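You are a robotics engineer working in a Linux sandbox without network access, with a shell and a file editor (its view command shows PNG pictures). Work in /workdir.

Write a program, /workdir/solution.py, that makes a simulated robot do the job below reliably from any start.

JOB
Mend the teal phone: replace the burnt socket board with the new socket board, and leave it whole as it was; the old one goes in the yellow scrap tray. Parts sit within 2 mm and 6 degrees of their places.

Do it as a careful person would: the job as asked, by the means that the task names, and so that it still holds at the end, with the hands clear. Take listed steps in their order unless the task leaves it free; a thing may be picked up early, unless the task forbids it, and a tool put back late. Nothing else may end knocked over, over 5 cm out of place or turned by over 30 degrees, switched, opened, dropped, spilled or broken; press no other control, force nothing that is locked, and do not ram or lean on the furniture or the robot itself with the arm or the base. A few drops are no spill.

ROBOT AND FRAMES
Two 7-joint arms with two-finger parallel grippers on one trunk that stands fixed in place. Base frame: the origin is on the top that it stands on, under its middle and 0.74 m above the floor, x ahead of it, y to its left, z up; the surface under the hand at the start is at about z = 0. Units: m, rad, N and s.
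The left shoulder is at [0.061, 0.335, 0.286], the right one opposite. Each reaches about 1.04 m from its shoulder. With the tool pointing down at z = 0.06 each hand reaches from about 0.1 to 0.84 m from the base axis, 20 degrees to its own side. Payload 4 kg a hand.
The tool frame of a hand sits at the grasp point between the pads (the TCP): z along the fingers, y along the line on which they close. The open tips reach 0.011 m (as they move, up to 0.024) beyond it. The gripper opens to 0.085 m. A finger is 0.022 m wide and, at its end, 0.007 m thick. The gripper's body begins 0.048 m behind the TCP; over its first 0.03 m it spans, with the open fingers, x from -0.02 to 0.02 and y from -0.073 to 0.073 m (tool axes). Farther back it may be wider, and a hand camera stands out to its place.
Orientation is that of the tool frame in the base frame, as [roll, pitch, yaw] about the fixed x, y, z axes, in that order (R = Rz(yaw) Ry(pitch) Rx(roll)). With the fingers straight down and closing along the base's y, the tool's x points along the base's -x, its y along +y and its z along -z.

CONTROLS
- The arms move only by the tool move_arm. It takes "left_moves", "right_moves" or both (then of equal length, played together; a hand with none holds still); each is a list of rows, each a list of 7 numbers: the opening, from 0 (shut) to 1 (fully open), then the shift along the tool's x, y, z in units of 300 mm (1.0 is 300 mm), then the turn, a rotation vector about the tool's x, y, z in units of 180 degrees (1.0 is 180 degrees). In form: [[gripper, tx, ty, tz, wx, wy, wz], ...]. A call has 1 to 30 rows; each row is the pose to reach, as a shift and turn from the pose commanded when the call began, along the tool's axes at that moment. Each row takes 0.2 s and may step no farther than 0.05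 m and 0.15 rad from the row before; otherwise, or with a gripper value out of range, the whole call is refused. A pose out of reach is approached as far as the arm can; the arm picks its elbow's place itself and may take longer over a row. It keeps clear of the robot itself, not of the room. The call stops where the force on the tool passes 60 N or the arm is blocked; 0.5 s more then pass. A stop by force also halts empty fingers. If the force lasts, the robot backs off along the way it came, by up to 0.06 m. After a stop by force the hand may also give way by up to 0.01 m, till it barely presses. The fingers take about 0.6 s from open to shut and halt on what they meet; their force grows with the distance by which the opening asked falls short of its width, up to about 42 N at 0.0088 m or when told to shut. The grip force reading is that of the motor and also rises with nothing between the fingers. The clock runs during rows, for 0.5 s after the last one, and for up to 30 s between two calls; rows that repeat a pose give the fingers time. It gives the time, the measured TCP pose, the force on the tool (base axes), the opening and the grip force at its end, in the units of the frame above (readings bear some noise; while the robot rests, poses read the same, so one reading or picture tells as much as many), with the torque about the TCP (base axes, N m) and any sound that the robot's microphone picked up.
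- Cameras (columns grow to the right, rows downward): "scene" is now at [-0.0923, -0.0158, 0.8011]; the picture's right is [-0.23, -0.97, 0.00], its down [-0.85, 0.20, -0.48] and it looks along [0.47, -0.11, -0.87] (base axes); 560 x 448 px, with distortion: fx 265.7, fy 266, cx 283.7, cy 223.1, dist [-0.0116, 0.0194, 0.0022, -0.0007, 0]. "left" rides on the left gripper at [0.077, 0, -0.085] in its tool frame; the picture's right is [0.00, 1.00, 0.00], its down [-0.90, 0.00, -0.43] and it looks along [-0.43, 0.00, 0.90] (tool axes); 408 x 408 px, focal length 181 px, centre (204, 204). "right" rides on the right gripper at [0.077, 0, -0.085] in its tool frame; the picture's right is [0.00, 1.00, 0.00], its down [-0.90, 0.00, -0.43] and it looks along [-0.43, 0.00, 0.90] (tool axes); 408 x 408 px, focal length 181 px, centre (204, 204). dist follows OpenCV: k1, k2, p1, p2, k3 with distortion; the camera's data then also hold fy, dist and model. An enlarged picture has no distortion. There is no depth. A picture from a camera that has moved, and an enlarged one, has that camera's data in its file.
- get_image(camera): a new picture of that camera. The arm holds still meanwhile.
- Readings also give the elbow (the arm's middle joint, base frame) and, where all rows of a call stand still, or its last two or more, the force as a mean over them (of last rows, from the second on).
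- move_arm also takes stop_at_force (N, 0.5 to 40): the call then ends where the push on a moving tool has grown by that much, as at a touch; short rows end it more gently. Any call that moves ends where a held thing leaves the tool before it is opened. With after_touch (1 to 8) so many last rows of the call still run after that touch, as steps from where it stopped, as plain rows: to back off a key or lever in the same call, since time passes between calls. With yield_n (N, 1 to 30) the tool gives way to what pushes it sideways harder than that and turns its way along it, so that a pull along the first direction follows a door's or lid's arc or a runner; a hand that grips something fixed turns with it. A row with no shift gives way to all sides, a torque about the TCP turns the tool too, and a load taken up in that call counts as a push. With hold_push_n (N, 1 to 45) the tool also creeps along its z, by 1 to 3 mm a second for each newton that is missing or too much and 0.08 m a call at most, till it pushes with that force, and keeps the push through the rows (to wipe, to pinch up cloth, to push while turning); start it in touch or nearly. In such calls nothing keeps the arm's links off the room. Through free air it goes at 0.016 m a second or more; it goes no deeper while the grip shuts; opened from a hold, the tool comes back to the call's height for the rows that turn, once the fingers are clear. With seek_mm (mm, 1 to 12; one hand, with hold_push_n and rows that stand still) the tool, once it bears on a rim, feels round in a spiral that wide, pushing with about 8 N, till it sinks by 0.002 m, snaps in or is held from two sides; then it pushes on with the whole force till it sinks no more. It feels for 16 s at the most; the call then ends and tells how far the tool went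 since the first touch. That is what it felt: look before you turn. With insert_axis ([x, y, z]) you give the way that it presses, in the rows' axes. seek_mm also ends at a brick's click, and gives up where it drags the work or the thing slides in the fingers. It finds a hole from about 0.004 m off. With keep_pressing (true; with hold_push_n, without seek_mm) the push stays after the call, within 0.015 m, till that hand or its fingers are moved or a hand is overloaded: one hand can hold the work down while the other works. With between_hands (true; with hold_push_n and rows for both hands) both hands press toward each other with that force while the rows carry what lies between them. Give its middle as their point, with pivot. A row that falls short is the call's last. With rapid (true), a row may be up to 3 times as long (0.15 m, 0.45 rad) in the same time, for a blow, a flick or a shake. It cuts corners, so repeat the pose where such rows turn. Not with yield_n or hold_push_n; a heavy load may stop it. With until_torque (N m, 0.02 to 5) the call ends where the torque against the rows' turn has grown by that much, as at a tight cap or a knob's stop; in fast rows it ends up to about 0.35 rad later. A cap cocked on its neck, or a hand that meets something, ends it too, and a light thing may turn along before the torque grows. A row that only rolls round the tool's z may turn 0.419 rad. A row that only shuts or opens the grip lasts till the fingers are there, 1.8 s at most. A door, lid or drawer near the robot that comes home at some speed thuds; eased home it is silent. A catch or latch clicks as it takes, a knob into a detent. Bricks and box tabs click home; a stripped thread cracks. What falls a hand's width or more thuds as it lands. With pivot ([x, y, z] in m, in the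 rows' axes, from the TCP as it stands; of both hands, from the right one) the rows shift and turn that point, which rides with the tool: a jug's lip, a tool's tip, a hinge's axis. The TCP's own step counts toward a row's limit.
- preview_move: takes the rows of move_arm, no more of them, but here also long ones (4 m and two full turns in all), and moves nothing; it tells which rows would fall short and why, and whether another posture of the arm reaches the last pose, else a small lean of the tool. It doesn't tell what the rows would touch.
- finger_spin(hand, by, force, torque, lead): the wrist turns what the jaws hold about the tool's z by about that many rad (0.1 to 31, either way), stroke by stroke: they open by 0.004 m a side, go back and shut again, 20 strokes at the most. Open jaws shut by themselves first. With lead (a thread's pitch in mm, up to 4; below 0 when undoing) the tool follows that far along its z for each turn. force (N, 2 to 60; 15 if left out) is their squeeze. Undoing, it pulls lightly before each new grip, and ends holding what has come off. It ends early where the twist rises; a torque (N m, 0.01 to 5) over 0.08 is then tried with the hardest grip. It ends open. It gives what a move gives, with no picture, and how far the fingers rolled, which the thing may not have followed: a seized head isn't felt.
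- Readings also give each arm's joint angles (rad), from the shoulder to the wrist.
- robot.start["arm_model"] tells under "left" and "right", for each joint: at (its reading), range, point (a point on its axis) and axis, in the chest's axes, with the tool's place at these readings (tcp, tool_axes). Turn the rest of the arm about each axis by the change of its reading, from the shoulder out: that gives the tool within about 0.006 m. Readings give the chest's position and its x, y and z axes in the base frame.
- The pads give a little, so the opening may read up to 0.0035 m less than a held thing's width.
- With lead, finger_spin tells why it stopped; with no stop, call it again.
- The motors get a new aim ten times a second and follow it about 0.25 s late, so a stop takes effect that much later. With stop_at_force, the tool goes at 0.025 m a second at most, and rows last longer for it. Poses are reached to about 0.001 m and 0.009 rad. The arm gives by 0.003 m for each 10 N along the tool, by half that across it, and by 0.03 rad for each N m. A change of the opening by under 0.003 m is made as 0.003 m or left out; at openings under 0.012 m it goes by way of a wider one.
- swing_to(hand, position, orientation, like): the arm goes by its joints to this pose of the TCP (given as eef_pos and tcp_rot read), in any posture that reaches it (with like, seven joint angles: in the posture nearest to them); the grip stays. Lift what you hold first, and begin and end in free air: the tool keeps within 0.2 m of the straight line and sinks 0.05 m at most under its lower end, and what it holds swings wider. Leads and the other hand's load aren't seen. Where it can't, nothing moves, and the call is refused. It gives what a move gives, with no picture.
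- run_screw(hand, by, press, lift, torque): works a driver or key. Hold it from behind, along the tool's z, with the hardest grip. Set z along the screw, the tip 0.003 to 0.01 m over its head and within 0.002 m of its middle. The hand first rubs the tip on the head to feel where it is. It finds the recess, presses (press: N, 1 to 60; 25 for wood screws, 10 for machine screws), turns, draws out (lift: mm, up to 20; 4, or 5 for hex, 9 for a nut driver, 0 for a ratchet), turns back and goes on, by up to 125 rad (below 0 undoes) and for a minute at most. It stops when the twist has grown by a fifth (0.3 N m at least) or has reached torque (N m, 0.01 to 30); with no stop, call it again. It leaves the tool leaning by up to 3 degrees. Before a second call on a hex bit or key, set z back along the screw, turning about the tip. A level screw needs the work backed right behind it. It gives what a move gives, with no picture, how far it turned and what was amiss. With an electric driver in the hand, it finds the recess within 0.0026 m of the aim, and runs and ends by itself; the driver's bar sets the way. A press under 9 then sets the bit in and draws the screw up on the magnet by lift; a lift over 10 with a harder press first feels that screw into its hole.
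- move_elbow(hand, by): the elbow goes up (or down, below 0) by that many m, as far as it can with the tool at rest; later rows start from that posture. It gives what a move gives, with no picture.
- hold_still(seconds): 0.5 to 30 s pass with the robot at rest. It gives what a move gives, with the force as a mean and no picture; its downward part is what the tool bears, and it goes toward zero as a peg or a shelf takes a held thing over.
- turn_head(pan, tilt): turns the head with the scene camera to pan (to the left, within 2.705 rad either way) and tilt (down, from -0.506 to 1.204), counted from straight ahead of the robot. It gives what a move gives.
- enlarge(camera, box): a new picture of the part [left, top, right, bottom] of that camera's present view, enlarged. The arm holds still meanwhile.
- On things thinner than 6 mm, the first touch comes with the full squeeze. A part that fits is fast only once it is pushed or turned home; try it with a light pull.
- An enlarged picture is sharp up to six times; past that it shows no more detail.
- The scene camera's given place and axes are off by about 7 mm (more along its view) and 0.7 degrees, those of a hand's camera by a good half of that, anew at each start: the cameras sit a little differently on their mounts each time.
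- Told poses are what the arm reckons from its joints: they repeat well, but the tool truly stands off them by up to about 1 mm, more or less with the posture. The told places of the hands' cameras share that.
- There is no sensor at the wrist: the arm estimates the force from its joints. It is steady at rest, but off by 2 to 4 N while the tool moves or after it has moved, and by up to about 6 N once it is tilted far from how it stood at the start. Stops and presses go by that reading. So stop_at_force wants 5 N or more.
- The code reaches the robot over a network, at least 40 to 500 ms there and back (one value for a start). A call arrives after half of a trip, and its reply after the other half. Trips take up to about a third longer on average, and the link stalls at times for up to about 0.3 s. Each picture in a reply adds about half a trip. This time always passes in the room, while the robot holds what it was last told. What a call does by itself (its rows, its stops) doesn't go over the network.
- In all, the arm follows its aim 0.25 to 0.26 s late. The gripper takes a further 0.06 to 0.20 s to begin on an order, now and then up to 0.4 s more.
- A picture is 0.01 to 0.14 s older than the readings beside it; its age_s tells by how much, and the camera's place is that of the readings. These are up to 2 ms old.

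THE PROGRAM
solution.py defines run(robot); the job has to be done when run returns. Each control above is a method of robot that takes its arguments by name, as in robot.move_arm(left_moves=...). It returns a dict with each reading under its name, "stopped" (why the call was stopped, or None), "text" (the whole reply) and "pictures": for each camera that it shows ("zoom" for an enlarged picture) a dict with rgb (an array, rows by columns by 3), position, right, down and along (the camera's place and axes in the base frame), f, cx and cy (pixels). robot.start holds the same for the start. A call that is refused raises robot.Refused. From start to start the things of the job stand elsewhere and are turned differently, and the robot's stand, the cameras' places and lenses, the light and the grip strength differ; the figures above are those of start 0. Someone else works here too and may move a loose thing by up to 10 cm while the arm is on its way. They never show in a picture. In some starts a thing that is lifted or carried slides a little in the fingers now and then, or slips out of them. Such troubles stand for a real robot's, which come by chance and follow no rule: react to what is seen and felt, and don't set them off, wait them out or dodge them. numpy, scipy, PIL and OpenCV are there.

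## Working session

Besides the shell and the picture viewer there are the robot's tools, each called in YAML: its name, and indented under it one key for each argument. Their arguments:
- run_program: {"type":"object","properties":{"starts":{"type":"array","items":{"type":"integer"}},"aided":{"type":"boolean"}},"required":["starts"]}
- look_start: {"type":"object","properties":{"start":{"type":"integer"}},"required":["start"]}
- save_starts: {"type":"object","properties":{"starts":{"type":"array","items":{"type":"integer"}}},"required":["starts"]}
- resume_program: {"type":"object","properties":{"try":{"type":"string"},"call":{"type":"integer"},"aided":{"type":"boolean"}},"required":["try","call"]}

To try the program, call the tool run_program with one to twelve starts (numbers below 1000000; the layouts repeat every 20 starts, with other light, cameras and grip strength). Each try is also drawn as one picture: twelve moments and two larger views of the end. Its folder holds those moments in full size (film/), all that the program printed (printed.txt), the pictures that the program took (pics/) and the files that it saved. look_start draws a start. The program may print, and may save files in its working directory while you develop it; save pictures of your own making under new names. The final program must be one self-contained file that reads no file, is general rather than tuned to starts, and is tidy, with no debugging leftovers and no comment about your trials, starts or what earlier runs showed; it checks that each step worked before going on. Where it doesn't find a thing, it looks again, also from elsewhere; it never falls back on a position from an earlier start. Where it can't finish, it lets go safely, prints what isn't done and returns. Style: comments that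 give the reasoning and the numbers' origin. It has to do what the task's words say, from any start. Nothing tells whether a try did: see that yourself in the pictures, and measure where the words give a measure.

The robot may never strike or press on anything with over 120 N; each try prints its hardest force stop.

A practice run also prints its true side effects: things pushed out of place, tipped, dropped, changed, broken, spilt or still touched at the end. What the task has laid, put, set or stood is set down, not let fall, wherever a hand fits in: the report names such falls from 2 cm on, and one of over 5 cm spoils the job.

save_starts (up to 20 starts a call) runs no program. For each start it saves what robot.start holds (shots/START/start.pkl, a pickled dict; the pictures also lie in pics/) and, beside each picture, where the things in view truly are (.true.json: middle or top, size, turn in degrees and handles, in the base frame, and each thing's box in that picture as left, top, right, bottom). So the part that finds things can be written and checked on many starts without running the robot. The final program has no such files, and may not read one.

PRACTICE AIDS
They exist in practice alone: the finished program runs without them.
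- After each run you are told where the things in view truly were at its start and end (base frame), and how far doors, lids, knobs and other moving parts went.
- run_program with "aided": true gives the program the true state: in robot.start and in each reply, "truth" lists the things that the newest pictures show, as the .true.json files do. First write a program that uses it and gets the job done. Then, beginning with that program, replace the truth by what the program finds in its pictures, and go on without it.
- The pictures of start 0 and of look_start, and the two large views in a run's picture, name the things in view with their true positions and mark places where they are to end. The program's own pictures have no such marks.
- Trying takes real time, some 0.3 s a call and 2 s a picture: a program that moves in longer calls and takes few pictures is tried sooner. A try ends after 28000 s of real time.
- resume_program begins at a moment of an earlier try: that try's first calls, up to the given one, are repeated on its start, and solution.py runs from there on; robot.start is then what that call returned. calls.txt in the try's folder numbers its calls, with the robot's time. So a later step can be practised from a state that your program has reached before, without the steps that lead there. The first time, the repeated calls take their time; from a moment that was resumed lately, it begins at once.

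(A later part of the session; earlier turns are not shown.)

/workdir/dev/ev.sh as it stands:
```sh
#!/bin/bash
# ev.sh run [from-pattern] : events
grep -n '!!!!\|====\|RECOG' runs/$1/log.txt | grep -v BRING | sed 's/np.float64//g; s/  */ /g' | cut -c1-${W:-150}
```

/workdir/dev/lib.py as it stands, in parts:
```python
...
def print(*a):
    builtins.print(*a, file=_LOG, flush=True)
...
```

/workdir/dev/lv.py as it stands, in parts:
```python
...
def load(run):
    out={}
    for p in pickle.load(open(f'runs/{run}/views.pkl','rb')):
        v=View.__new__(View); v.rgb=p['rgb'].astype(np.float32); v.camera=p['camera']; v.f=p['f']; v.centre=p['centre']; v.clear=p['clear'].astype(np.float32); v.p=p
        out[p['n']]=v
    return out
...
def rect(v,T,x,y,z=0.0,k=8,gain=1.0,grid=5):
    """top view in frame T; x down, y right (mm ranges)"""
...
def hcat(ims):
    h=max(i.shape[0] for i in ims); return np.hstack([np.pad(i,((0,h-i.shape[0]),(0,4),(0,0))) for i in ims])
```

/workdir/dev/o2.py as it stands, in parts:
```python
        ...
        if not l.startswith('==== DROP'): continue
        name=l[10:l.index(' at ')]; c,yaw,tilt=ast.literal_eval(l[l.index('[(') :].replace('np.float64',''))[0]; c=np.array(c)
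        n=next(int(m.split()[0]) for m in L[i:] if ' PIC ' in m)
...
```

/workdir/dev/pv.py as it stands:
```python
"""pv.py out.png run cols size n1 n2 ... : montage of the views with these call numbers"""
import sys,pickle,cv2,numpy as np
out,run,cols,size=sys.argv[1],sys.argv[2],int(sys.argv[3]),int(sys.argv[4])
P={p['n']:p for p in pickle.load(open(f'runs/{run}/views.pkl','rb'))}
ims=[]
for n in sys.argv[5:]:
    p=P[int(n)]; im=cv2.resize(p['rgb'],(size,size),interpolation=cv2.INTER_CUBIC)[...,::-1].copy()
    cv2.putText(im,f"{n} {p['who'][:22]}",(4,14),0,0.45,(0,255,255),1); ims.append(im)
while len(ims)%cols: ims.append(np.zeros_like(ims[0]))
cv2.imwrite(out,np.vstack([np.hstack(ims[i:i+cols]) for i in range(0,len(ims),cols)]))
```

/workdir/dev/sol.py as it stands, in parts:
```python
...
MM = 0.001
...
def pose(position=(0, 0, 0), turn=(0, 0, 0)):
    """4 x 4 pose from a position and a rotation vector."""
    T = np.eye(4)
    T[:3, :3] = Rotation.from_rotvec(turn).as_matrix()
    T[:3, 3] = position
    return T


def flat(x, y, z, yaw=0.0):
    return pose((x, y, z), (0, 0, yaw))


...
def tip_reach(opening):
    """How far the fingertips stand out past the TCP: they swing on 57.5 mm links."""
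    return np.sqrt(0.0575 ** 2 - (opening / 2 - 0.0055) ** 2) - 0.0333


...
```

```bash
cd /workdir; for r in 030_start2 030_start8 030_start13; do echo == $r; W=150 bash dev/ev.sh $r | grep -v RECOG | grep -A14 -m1 "DROP $([ $r = 030_start13 ] && echo burnt || echo phone)"; done; grep -A5 -m1 'WIPE' runs/030_start2/log.txt | cut -c1-130; grep -A5 -m1 'WIPE' runs/030_start8/log.txt | cut -c1-130; echo; grep -A22 -m1 'askew' runs/030_start17/log.txt | grep -v truth | cut -c1-330
```

```text
== 030_start2
86:==== DROP phone back at [ 0.32 -0.14 0.07] [ 324.1 -112. 66.3] [([0.314, -0.074, 0.009], -91.0, 10)]
87:!!!! the phone back slipped out of the fingers
122:!!!! WIPE phone back [314.34 -73.41 13.51 -10.39 0.04 -0.39]
128:!!!! by [ 0. 25.] tips at 20 [-0.2 0.2 0.4]
152:!!!! WIPE phone back [314.33 -73.59 13.57 -10.53 0.04 -0.38]
158:!!!! by [ 6.47 24.15] tips at 15 [-0.3 0.3 -0.7]
182:!!!! WIPE phone back [316.01 -67.38 12.97 -9.2 0.06 -0.58]
188:!!!! by [ 0. 25.] tips at 19 [ 0.9 -1.1 0.7]
212:!!!! WIPE phone back [316.1 -67.39 13.01 -9.22 -0.02 -0.57]
218:!!!! by [ 0. 25.] tips at 19 [-0.7 -0.8 0.4]
242:!!!! WIPE phone back [315.85 -67.28 12.99 -9.15 -0.03 -0.6 ]
248:!!!! by [ 0. 25.] tips at 19 [ 0.4 -1.4 0.1]
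272:!!!! WIPE phone back [315.92 -67.31 13.05 -9.25 0.02 -0.59]
278:!!!! by [ 0. 25.] tips at 19 [-0.3 -1.1 1.1]
302:!!!! WIPE phone back [315.9 -67.41 12.97 -9.2 0.01 -0.59]
== 030_start8
86:==== DROP phone back at [ 0.32 -0.09 0.07] [ 323.7 -149.1 65.7] [([0.322, -0.16, 0.009], -93.0, 9)]
87:!!!! the phone back slipped out of the fingers
111:!!!! MAKESHIFT phone back [ 322. -160. 13. 8. 1. -3.] grip [56. 0. 11. 0. -0. -0.] 0.058
116:!!!! the fingers met something above the phone back
129:!!!! MAKESHIFT phone back [ 322. -161. 13. 8. 1. -3.] grip [38. 0. 10. -0. 20. -0.] 0.058
132:!!!! the fingers didn't get down to the phone back
145:!!!! WIPE phone back [ 322.41 -160.52 13.03 8.33 0.87 -3.16]
151:!!!! by [ -6.47 -24.15] tips at 18 [0.3 0.4 1. ]
175:!!!! MAKESHIFT phone back [ 322. -160. 13. 8. 1. -3.] grip [56. 0. 11. -0. -0. -0.] 0.058
180:!!!! the fingers met something above the phone back
193:!!!! MAKESHIFT phone back [ 322. -160. 13. 8. 1. -3.] grip [62. 0. 10. 0. 20. 0.] 0.058
198:!!!! the fingers met something above the phone back
211:!!!! WIPE phone back [ 322.19 -160.51 13.05 8.59 0.77 -3.15]
217:!!!! by [ -6.47 -24.15] tips at 19 [0.4 1.7 0.5]
241:!!!! MAKESHIFT phone back [ 322. -160. 13. 8. 1. -3.] grip [56. 0. 11. 0. -0. 0.] 0.058
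== 030_start13
250:==== DROP burnt board at [ 0.22 -0.04 0.06] [222.3 -45.6 63.8] [([0.217, -0.043, 0.03], -96.0, 2)]
251:!!!! the burnt board slipped out of the fingers
335:!!!! WIPE burnt board [352.98 -40.8 4.66 -0.45 12.87 -0.21]
339:!!!! by [ 16.97 -16.97] tips at 75 [0.8 1. 0.7]
433:!!!! WIPE burnt board [ 352.76 -40.49 4.5 -20.01 0.02 -178.78]
437:!!!! by [ 16.97 -16.97] tips at 76 [ 0.6 -0.7 0.6]
531:!!!! WIPE burnt board [352.92 -40.6 4.59 -0.29 12.77 -0.11]
535:!!!! by [ 16.97 -16.97] tips at 76 [ 0. 0.6 -1.5]
564:!!!! WIPE burnt board [353.81 -40.85 4.56 19.97 0.33 178.8 ]
568:!!!! by [ 12.5 -21.65] tips at 75 [-0.8 1.7 1.2]
597:!!!! WIPE burnt board [353.72 -41.19 4.74 -0.7 12.76 -0.35]
601:!!!! by [ 12.5 -21.65] tips at 75 [ 0.7 0.1 -0.6]
695:!!!! WIPE burnt board [353.19 -40.47 4.6 -0.33 12.75 -0.08]
699:!!!! by [ 16.97 -16.97] tips at 76 [-0.3 0.7 0. ]
793:!!!! WIPE burnt board [353.01 -40.21 4.54 19.77 0.29 178.87]
!!!! WIPE phone back [314.34 -73.41  13.51 -10.39   0.04  -0.39]
45 t76 mv<travel<wipe [ 314.5 -102.3   74.9] [ 0.1 -0.1  0.2] F [ 0.4  0.4 -0.6] w0.0 g22
46 t80 mv<lower<wipe [ 314.5 -102.6   46.6] [ 0.  -0.1  0.2] F [0.  0.5 1. ] w0.0 g22 stopped in row 17 (right hand): the force on
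47 t81 mv<lower<wipe [ 314.5 -102.5   46.6] [ 0.1 -0.1  0.2] F [0.2 0.6 0.7] w0.0 g22 stopped in row 3 (right hand): the force on 
48 t82 mv<wipe<wipe [ 314.6 -102.5   46.6] [-0.1 -0.   0.2] F [-1.8 -1.1  6.2] w0.0 g22
49 t84 mv<wipe<wipe [314.4 -76.9  44.4] [ 0.  -0.1  0.2] F [-0.2  0.2  0.4] w0.0 g22
!!!! WIPE phone back [ 322.41 -160.52   13.03    8.33    0.87   -3.16]
57 t74 mv<travel<wipe [ 330.7 -129.3   75.3] [ -0.1   0.2 -14.9] F [ 1.4 -0.2  1.4] w0.0 g32
58 t78 mv<lower<wipe [ 330.7 -129.7   44.5] [ -0.1   0.3 -15. ] F [ 0.9 -0.8  2.8] w0.0 g32 stopped in row 17 (right hand): the fo
59 t79 mv<lower<wipe [ 330.8 -129.6   44.5] [ -0.1   0.3 -15. ] F [1.3 0.2 2.2] w0.0 g32 stopped in row 2 (right hand): the force 
60 t80 mv<wipe<wipe [ 330.8 -129.6   44.5] [ -0.    0.2 -15. ] F [ 0.5 -0.5  7.5] w0.0 g33
61 t82 mv<wipe<wipe [ 323.8 -153.4   42.4] [ -0.1   0.2 -14.9] F [0.3 0.4 1. ] w0.0 g32

!!!! the new board sits askew in the fingers
151 t226 mv<travel<park [232.3  11.9  66. ] [ 7.2 -4.8 24.4] F [ 0.3 -2.5  0.5] w40.0 g39
152 t230 mv<travel<park [115.7  78.1  65.9] [  1.5   1.7 -90. ] F [ 0.4 -1.6  2. ] w40.0 g40
153 t232 mv<lower<set_down [115.3  78.1  28. ] [  1.6   1.7 -89.8] F [-0.6 -0.9  1.8] w40.0 g39
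154 t234 mv<lower<set_down [115.8  77.7  24.1] [  1.6   1.7 -89.8] F [-0.8 -0.6  2.4] w40.0 g40 stopped in row 5 (right hand): the force on the tool changed by as much as was asked; the commanded pose now lies on the row's line, as far along as the tool got
155 t235 mv<lower<set_down [115.9  77.9  24.1] [  1.6   1.7 -89.8] F [-0.5 -0.7  2.2] w40.0 g40 stopped in row 3 (right hand): the force on the tool changed by as much as was asked; the commanded pose now lies on the row's line, as far along as the tool got
156 t236 mv<fingers<let_go [115.9  77.9  24.1] [  1.6   1.7 -89.8] F [-0.5 -0.7  1.9] w48.4 g0
157 t238 mv<fingers<withdraw [115.9  77.9  24.1] [  1.6   1.7 -89.8] F [-0.6 -0.7  1.9] w54.2 g0
158 t240 mv<withdraw<withdraw [115.9  78.   75.4] [  1.6   1.7 -89.8] F [ 0.1 -0.9  0.4] w54.2 g0
159 t246 mv<travel<spot [116.1  79.7  74.8] [-0.2  0.  90.1] F [ 0.  -1.   2.1] w48.4 g0
160 PIC spot<find<bring [166, 170, 246, 250]
    search spot<find<bring 0.99 [115.76  78.58   4.13   0.     0.    90.21]
    fit spot<find<bring q1.00 [116.06  78.72   2.7   -1.64   1.31  89.91] d [-0.66 -0.2  -1.43 -0.2   1.88 -0.29]
    fit spot<find<bring q1.00 [116.07  78.7    2.73  -1.66   1.33  89.91] d [ 0.13 -0.31 -1.4  -0.21  1.9  -0.29]
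    fit settle<bring<bring q1.00 [116.07  78.73   2.57  -0.     0.    90.  ] d [ 0.01 -0.   -0.02 -0.    0.    0.07]
161 t247 mv<travel<grasp [115.9  79.2  74.7] [-0.1  0.1 90. ] F [ 0.1 -1.   1.5] w48.4 g0
162 t249 mv<grasp<grasp [115.7  78.   28.8] [-0.2  0.2 90. ] F [-0.1 -1.4  2. ] w48.4 g0
163 t250 mv<grasp<grasp [116.1  78.5  25. ] [-0.3  0.1 90. ] F [-0.3 -1.2  0.9] w48.4 g0
164 t251 mv<lower<grasp [115.8  78.6  21.8] [-0.1  0.1 90. ] F [-0.2 -0.8  1. ] w48.4 g0
```

```bash
cd /workdir; export PYTHONPATH=dev:$PYTHONPATH; cat > /tmp/f.py <<'EOF'
from lv import *
V=load('030_start2')
ims=[]
for n in [k for k in V if V[k].p['who'].startswith('recognise')][:1]+[k for k in V if V[k].p['who'].startswith('overlook')][:1]:
    v=V[n]; w=v.p['width']
    # frame: x' = tool z, y' = tool y, plane tool x = 11
    T=v.p['at']@np.array([[0,0,1,0.011],[0,1,0,0],[1,0,0,0],[0,0,0,1.]])
    y=w/2/MM; z=tip_reach(w)/MM
    T=T@pose((z*MM,y*MM,0))
    ims.append(rect(v,T,(-55,8),(-8,45),k=8,gain=1.8))
V=load('030_start13')
n=[k for k in V if V[k].p['who'].startswith('recognise')]
print(n[:6])
cv2.imwrite('/tmp/f.png',hcat(ims+[cv2.resize(np.clip(V[n[2]].rgb[90:310,90:310]*1.3,0,255).astype(np.uint8)[...,::-1],(504,504),interpolation=cv2.INTER_CUBIC)]))
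EOF
python /tmp/f.py; grep -A14 -m1 'DROP burnt' runs/030_start13/log.txt | grep -v truth | cut -c1-150; grep -B3 -A3 -m1 "didn't get to its" runs/030_start17/log.txt | cut -c1-420
```

```text
[48, 81, 99, 105, 113, 122]
==== DROP burnt board at [ 0.22 -0.04  0.06] [222.3 -45.6  63.8] [([0.217, -0.043, 0.03], -96.0, 2)]
!!!! the burnt board slipped out of the fingers
97 t168 mv<withdraw<withdraw [222.4 -45.5  74.8] [-0.  -0.3  0.8] F [ 0.4 -1.6 -0.9] w28.0 g0
98 t169 mv<travel<recognise [221.2 -40.2 119.7] [ 0.1  0.2 -0.1] F [ 2.3 -0.1 -0.8] w85.1 g0
99 PIC recognise<recognise<guesses [120, 113, 284, 277]
    search recognise<recognise<guesses 0.39 [157.3  -50.01   4.     0.     0.    -6.67]
    search recognise<recognise<guesses 0.37 [218.3  -79.01  14.     0.     0.    -6.67]
    search recognise<recognise<guesses 0.62 [ 201.3   -38.01   32.     -0.     -0.   -180.  ]
    search recognise<recognise<guesses 0.40 [158.3   16.99   4.     0.     0.   -80.  ]
    search recognise<recognise<guesses 0.41 [161.3   14.99  14.     0.     0.   -80.  ]
    fit check_phone<spot<find q0.98 [273.96 -90.28  34.67  -0.     0.    -0.06] d [-0.07  0.32  0.01 -0.    0.    0.02]
==== BRING loudspeaker fit_in {'rows': 0.030515986477618103}
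180 t271 mv<travel<spot [175.4 -83.2  77.5] [ 0.2 -0.3  0. ] F [ 1.3 -1.2  1.2] w53.6 g0 right hand out of reach, approached as far as the arm can: row 2 (row 2: the arm would meet the robot's body; short by 0.024 m and 0.0 rad)
!!!! the arm didn't get to its place
181 t272 mv<withdraw<withdraw [175.6 -82.9  77.6] [ 0.2 -0.2  0. ] F [ 1.4 -1.1  1.3] w53.6 g0
182 t273 mv<travel<spot [175.7 -83.   77.6] [ 0.2 -0.2  0. ] F [ 1.5 -1.3  1.3] w53.6 g0 right hand out of reach, approached as far as the arm can: row 1 (row 1: the arm would meet the robot's body; short by 0.024 m and 0.0 rad)
!!!! the arm didn't get to its place
```

View /tmp/f.png

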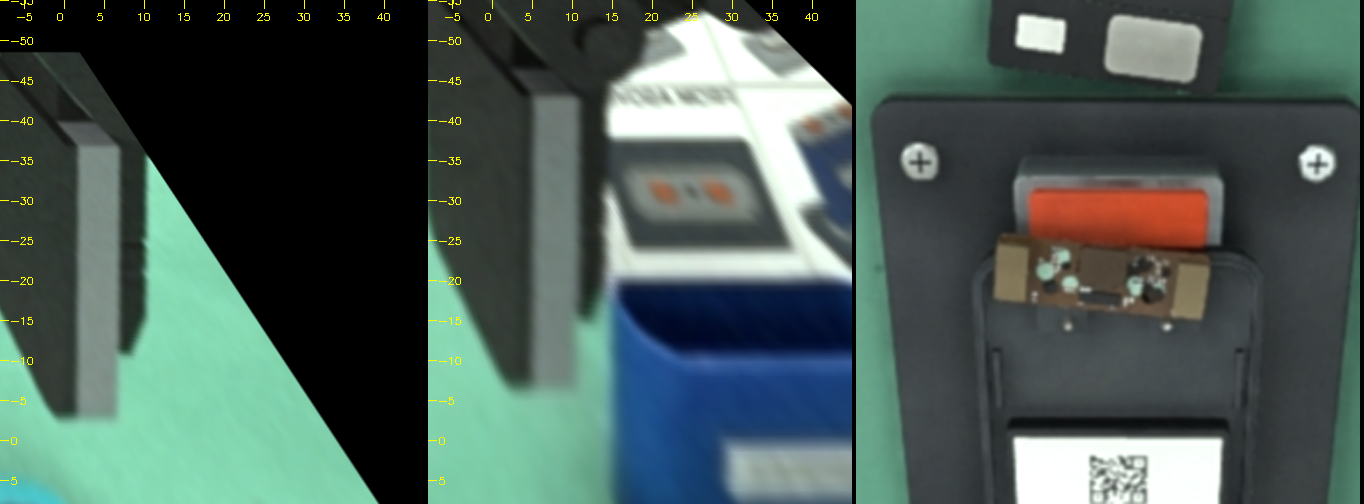

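```bash
cd /workdir; export PYTHONPATH=dev:$PYTHONPATH; awk '/DROP new/{f=1} f' runs/030_start1/log.txt | grep '!!!!\|====\|truth new\|fit spot\|fit settle\|squeeze\|RECOG' | sed 's/np.float64//g; s/  */ /g' | cut -c1-120 | uniq | head -42; awk '/DROP new/{f=1} f' runs/030_start1/log.txt | grep 'PIC spot' | cut -d' ' -f1 | tr '\n' ' '; python dev/pv.py /tmp/p.png 030_start1 5 260 $(awk '/DROP new/{f=1} f' runs/030_start1/log.txt | grep 'PIC spot' | cut -d' ' -f1 | sed -n '1p;3p;6p;10p;15p')
```

```text
==== DROP new board at [0.22 0.09 0.07] [223. 33.9 65.6] [([0.229, 0.033, 0.004], -123.0, 24)]
!!!! the new board slipped out of the fingers
 truth new socket board [0.229, 0.033, 0.004] -123.0 24
 RECOG new board 0 [229.29 32.21 3.39 5.52 23.09 -33.38]
 truth new socket board [0.229, 0.033, 0.004] -123.0 24
 fit spot<find<bring q0.97 [229.79 32.74 4.71 7.38 25.09 -32.76] d [-0.41 0.68 1.28 1.04 2.43 0.77]
 fit spot<find<bring q0.64 [230.45 32.31 4.87 0.45 0.81 -33.18] d [-0.23 0.08 1.48 0.19 0.89 0.39]
!!!! WIPE new board [229.79 32.74 5.37 7.38 25.09 -32.76]
!!!! by [ 4.92 18.35] tips at 5 [-0.3 -1.7 2.5]
 truth new socket board [0.234, 0.047, 0.005] -122.0 27
 RECOG new board 0 [233.09 46.75 6.11 4.56 27.51 -33.1 ]
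 truth new socket board [0.234, 0.047, 0.005] -122.0 27
 fit spot<find<bring q0.98 [234.46 47.1 5.18 7.46 28.03 -31.56] d [ 1.24 1.09 -0.33 2.14 1.31 2.07]
 fit spot<find<bring q0.60 [235.16 46.63 5.68 -0.12 0.66 -32.07] d [ 1.04 -0.19 -0.43 -0.3 0.59 0.85]
172 t246 mv<fingers<squeeze [243.6 43. 26.2] [ 7.7 27.9 -31.6] F [-1. 1.2 0.9] w27.6 g0 stopped in row 1 (right hand): t
!!!! the fingers missed the new board
 truth new socket board [0.241, 0.056, 0.004] -117.0 22
 fit spot<find<bring q0.30 [234.69 45.32 6.96 3.45 23.85 -28.51] d [ 0.44 -1.39 1.58 -3.36 -5. 2.45]
 fit spot<find<bring q0.65 [242.25 55.96 4.96 -0.68 0.91 -27.69] d [ 0.86 0.28 -0.81 -0.86 0.72 -0.6 ]
 truth new socket board [0.241, 0.056, 0.004] -117.0 22
 RECOG new board 0 [240.68 55.96 4.19 2.68 22. -28.59]
 truth new socket board [0.241, 0.056, 0.004] -117.0 22
 fit spot<find<bring q0.99 [241.42 55.9 4.78 5.32 23.98 -27.11] d [0.41 0.27 0.8 1.72 2.54 1.81]
 fit spot<find<bring q0.64 [242. 55.6 5.02 -0.3 1.02 -27.37] d [ 0.14 -0.22 0.83 -0.53 0.91 1.04]
!!!! MAKESHIFT new board [241. 56. 5. 5. 24. -27.] grip [ -8. -0. 18. 0. -20. -0.] 0.04
186 t266 mv<fingers<squeeze [241.6 56.8 27.8] [ 1. 4.4 -27.5] F [-0.3 0.8 7.5] w27.6 g0
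!!!! the fingers missed the new board
 truth new socket board [0.243, 0.059, 0.002] -120.0 0
 fit spot<find<bring q0.43 [238.51 56.29 8.64 3.48 8.66 -28.59] d [ -3.86 -1.02 1.82 2.05 -15.17 -0.78]
 fit spot<find<bring q1.00 [243.16 59.2 2.59 1.08 2.8 -29.15] d [ 1.38 -0.19 -2.78 0.38 2.94 -1.74]
 fit settle<bring<bring q0.94 [243.06 59.26 2.55 0. 0. -29.57] d [-0.11 0.01 -0.03 0. 0. -0.4 ]
!!!! WIPE new board [243.06 59.26 2.55 0. 0. -29.57]
!!!! by [9. 0.] tips at 5 [-4.2 0.5 4.5]
 truth new socket board [0.248, 0.058, 0.002] -117.0 0
 RECOG new board 0 [249.89 57.25 -2.24 8.04 7.54 -24.2 ]
 truth new socket board [0.248, 0.058, 0.002] -117.0 0
 fit spot<find<bring q0.79 [249.6 57.36 1.81 5.22 13.19 -25.52] d [-0.94 0.42 3.93 -3.78 4.79 -1.93]
 fit spot<find<bring q0.84 [249.55 57.37 1.7 2.85 12.33 -27.03] d [-1.28 0.33 3.94 -0.41 12.54 2.61]
207 t303 mv<fingers<squeeze [254.9 56.4 25.8] [ 3. 12.4 -27.2] F [0.8 0.9 8. ] w28.1 g0
!!!! the fingers missed the new board
 truth new socket board [0.253, 0.067, 0.002] -116.0 0
 fit spot<find<bring q0.35 [249.55 58.96 3.81 2.62 12.83 -26.77] d [-0.65 1.41 -0.4 -0.37 0.43 0.21]
158 167 176 181 191 202 212 220 231 240 245 255 266 274 282 293 302 311 322 331 339 
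```

View /tmp/p.png

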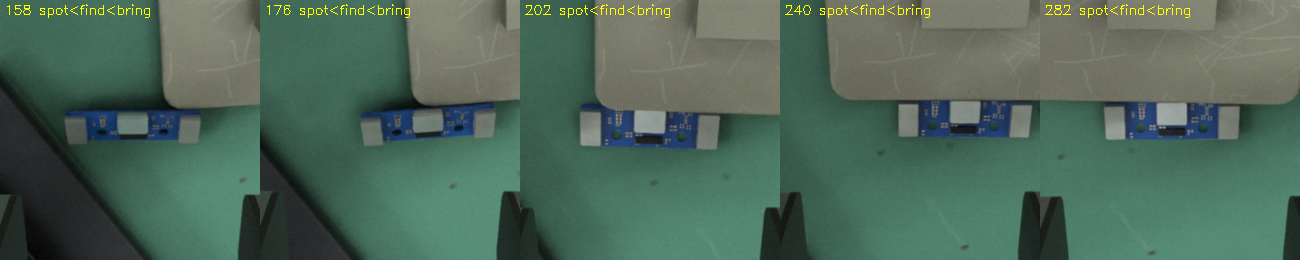

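```bash
cd /workdir; export PYTHONPATH=dev:$PYTHONPATH; python - <<'EOF'
import json,glob
for s in (0,1,5,9):
    for f in sorted(glob.glob(f'shots/{s}/pics/*.true.json')):
        d=json.load(open(f)); d=d if isinstance(d,list) else d.get('things',d)
        o=[{k:v for k,v in t.items() if k!='box'} for t in d if 'parts board' in t['name'] or 'new socket' in t['name']]
        if len(o)==2: print(s,o); break
EOF
cat > /tmp/f.py <<'EOF'
from lv import *
V=load('030_start10')
n=[k for k in V if V[k].p['who'].startswith('recognise')]
V=load('028_start4'); v=V[119]
T=flat(0.128,0.075,0,np.radians(-122+90))
cv2.imwrite('/tmp/f.png',hcat([rect(v,T,(-50,50),(-55,55),z,k=4,gain=1.2,grid=10) for z in (0,8,13)]))
EOF
python /tmp/f.py; grep -n 'MAKESHIFT\|WIPE\|!!!!   by\|missed\|met some' runs/030_start10/log.txt runs/030_start17/log.txt | sed 's/  */ /g' | cut -c6-150 | head -20
```

```text
1 [{'name': 'new socket board', 'centre': [0.223, 0.094, 0.015], 'size': [0.04, 0.014, 0.003], 'yaw': -119.0, 'tilt': 0, 'foot_top_z': [0.013, 0.016]}, {'name': 'small parts board', 'centre': [0.223, 0.094, 0.007], 'size': [0.08, 0.06, 0.013], 'yaw': -119.0, 'tilt': 0, 'foot_top_z': [0.0, 0.013]}]
9 [{'name': 'new socket board', 'centre': [0.218, 0.126, 0.015], 'size': [0.04, 0.014, 0.003], 'yaw': -80.0, 'tilt': 0, 'foot_top_z': [0.013, 0.016]}, {'name': 'small parts board', 'centre': [0.218, 0.126, 0.007], 'size': [0.08, 0.06, 0.013], 'yaw': -80.0, 'tilt': 0, 'foot_top_z': [0.0, 0.013]}]
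030_start10/log.txt:479:!!!! WIPE new board [ 336.3 -107.93 3.92 -0. 0. 47.52]
030_start10/log.txt:485:!!!! by [24.15 -6.47] tips at 3 [-0.4 -3.4 5.7]
030_start10/log.txt:513:!!!! WIPE new board [ 358.78 -112.92 3.94 -0. 0. 48.44]
030_start10/log.txt:517:!!!! by [18.35 -4.92] tips at 1 [ 0.8 -1.4 0.4]
030_start10/log.txt:545:!!!! MAKESHIFT new board [ 372. -119. 4. -0. 0. 39.] grip [ -8. 0. 18. -0. -20. 0.] 0.04
030_start10/log.txt:550:!!!! the fingers met something above the new board
030_start10/log.txt:565:!!!! MAKESHIFT new board [ 373. -119. 4. -0. 0. 39.] grip [-6. -0. 19. 0. -0. -0.] 0.04
030_start10/log.txt:825:!!!! the fingers missed the phone back
030_start10/log.txt:840:!!!! WIPE phone back [ 310.94 -123.54 8.36 -0. 0.02 -2.48]
030_start10/log.txt:846:!!!! by [ -9.5 -16.45] tips at 8 [2.1 0. 4.2]
030_start17/log.txt:298:!!!! MAKESHIFT burnt board [ 256. -153. 7. 11. 6. -31.] grip [ 0. 13. 21. -2. 2. 90.] 0.014
```

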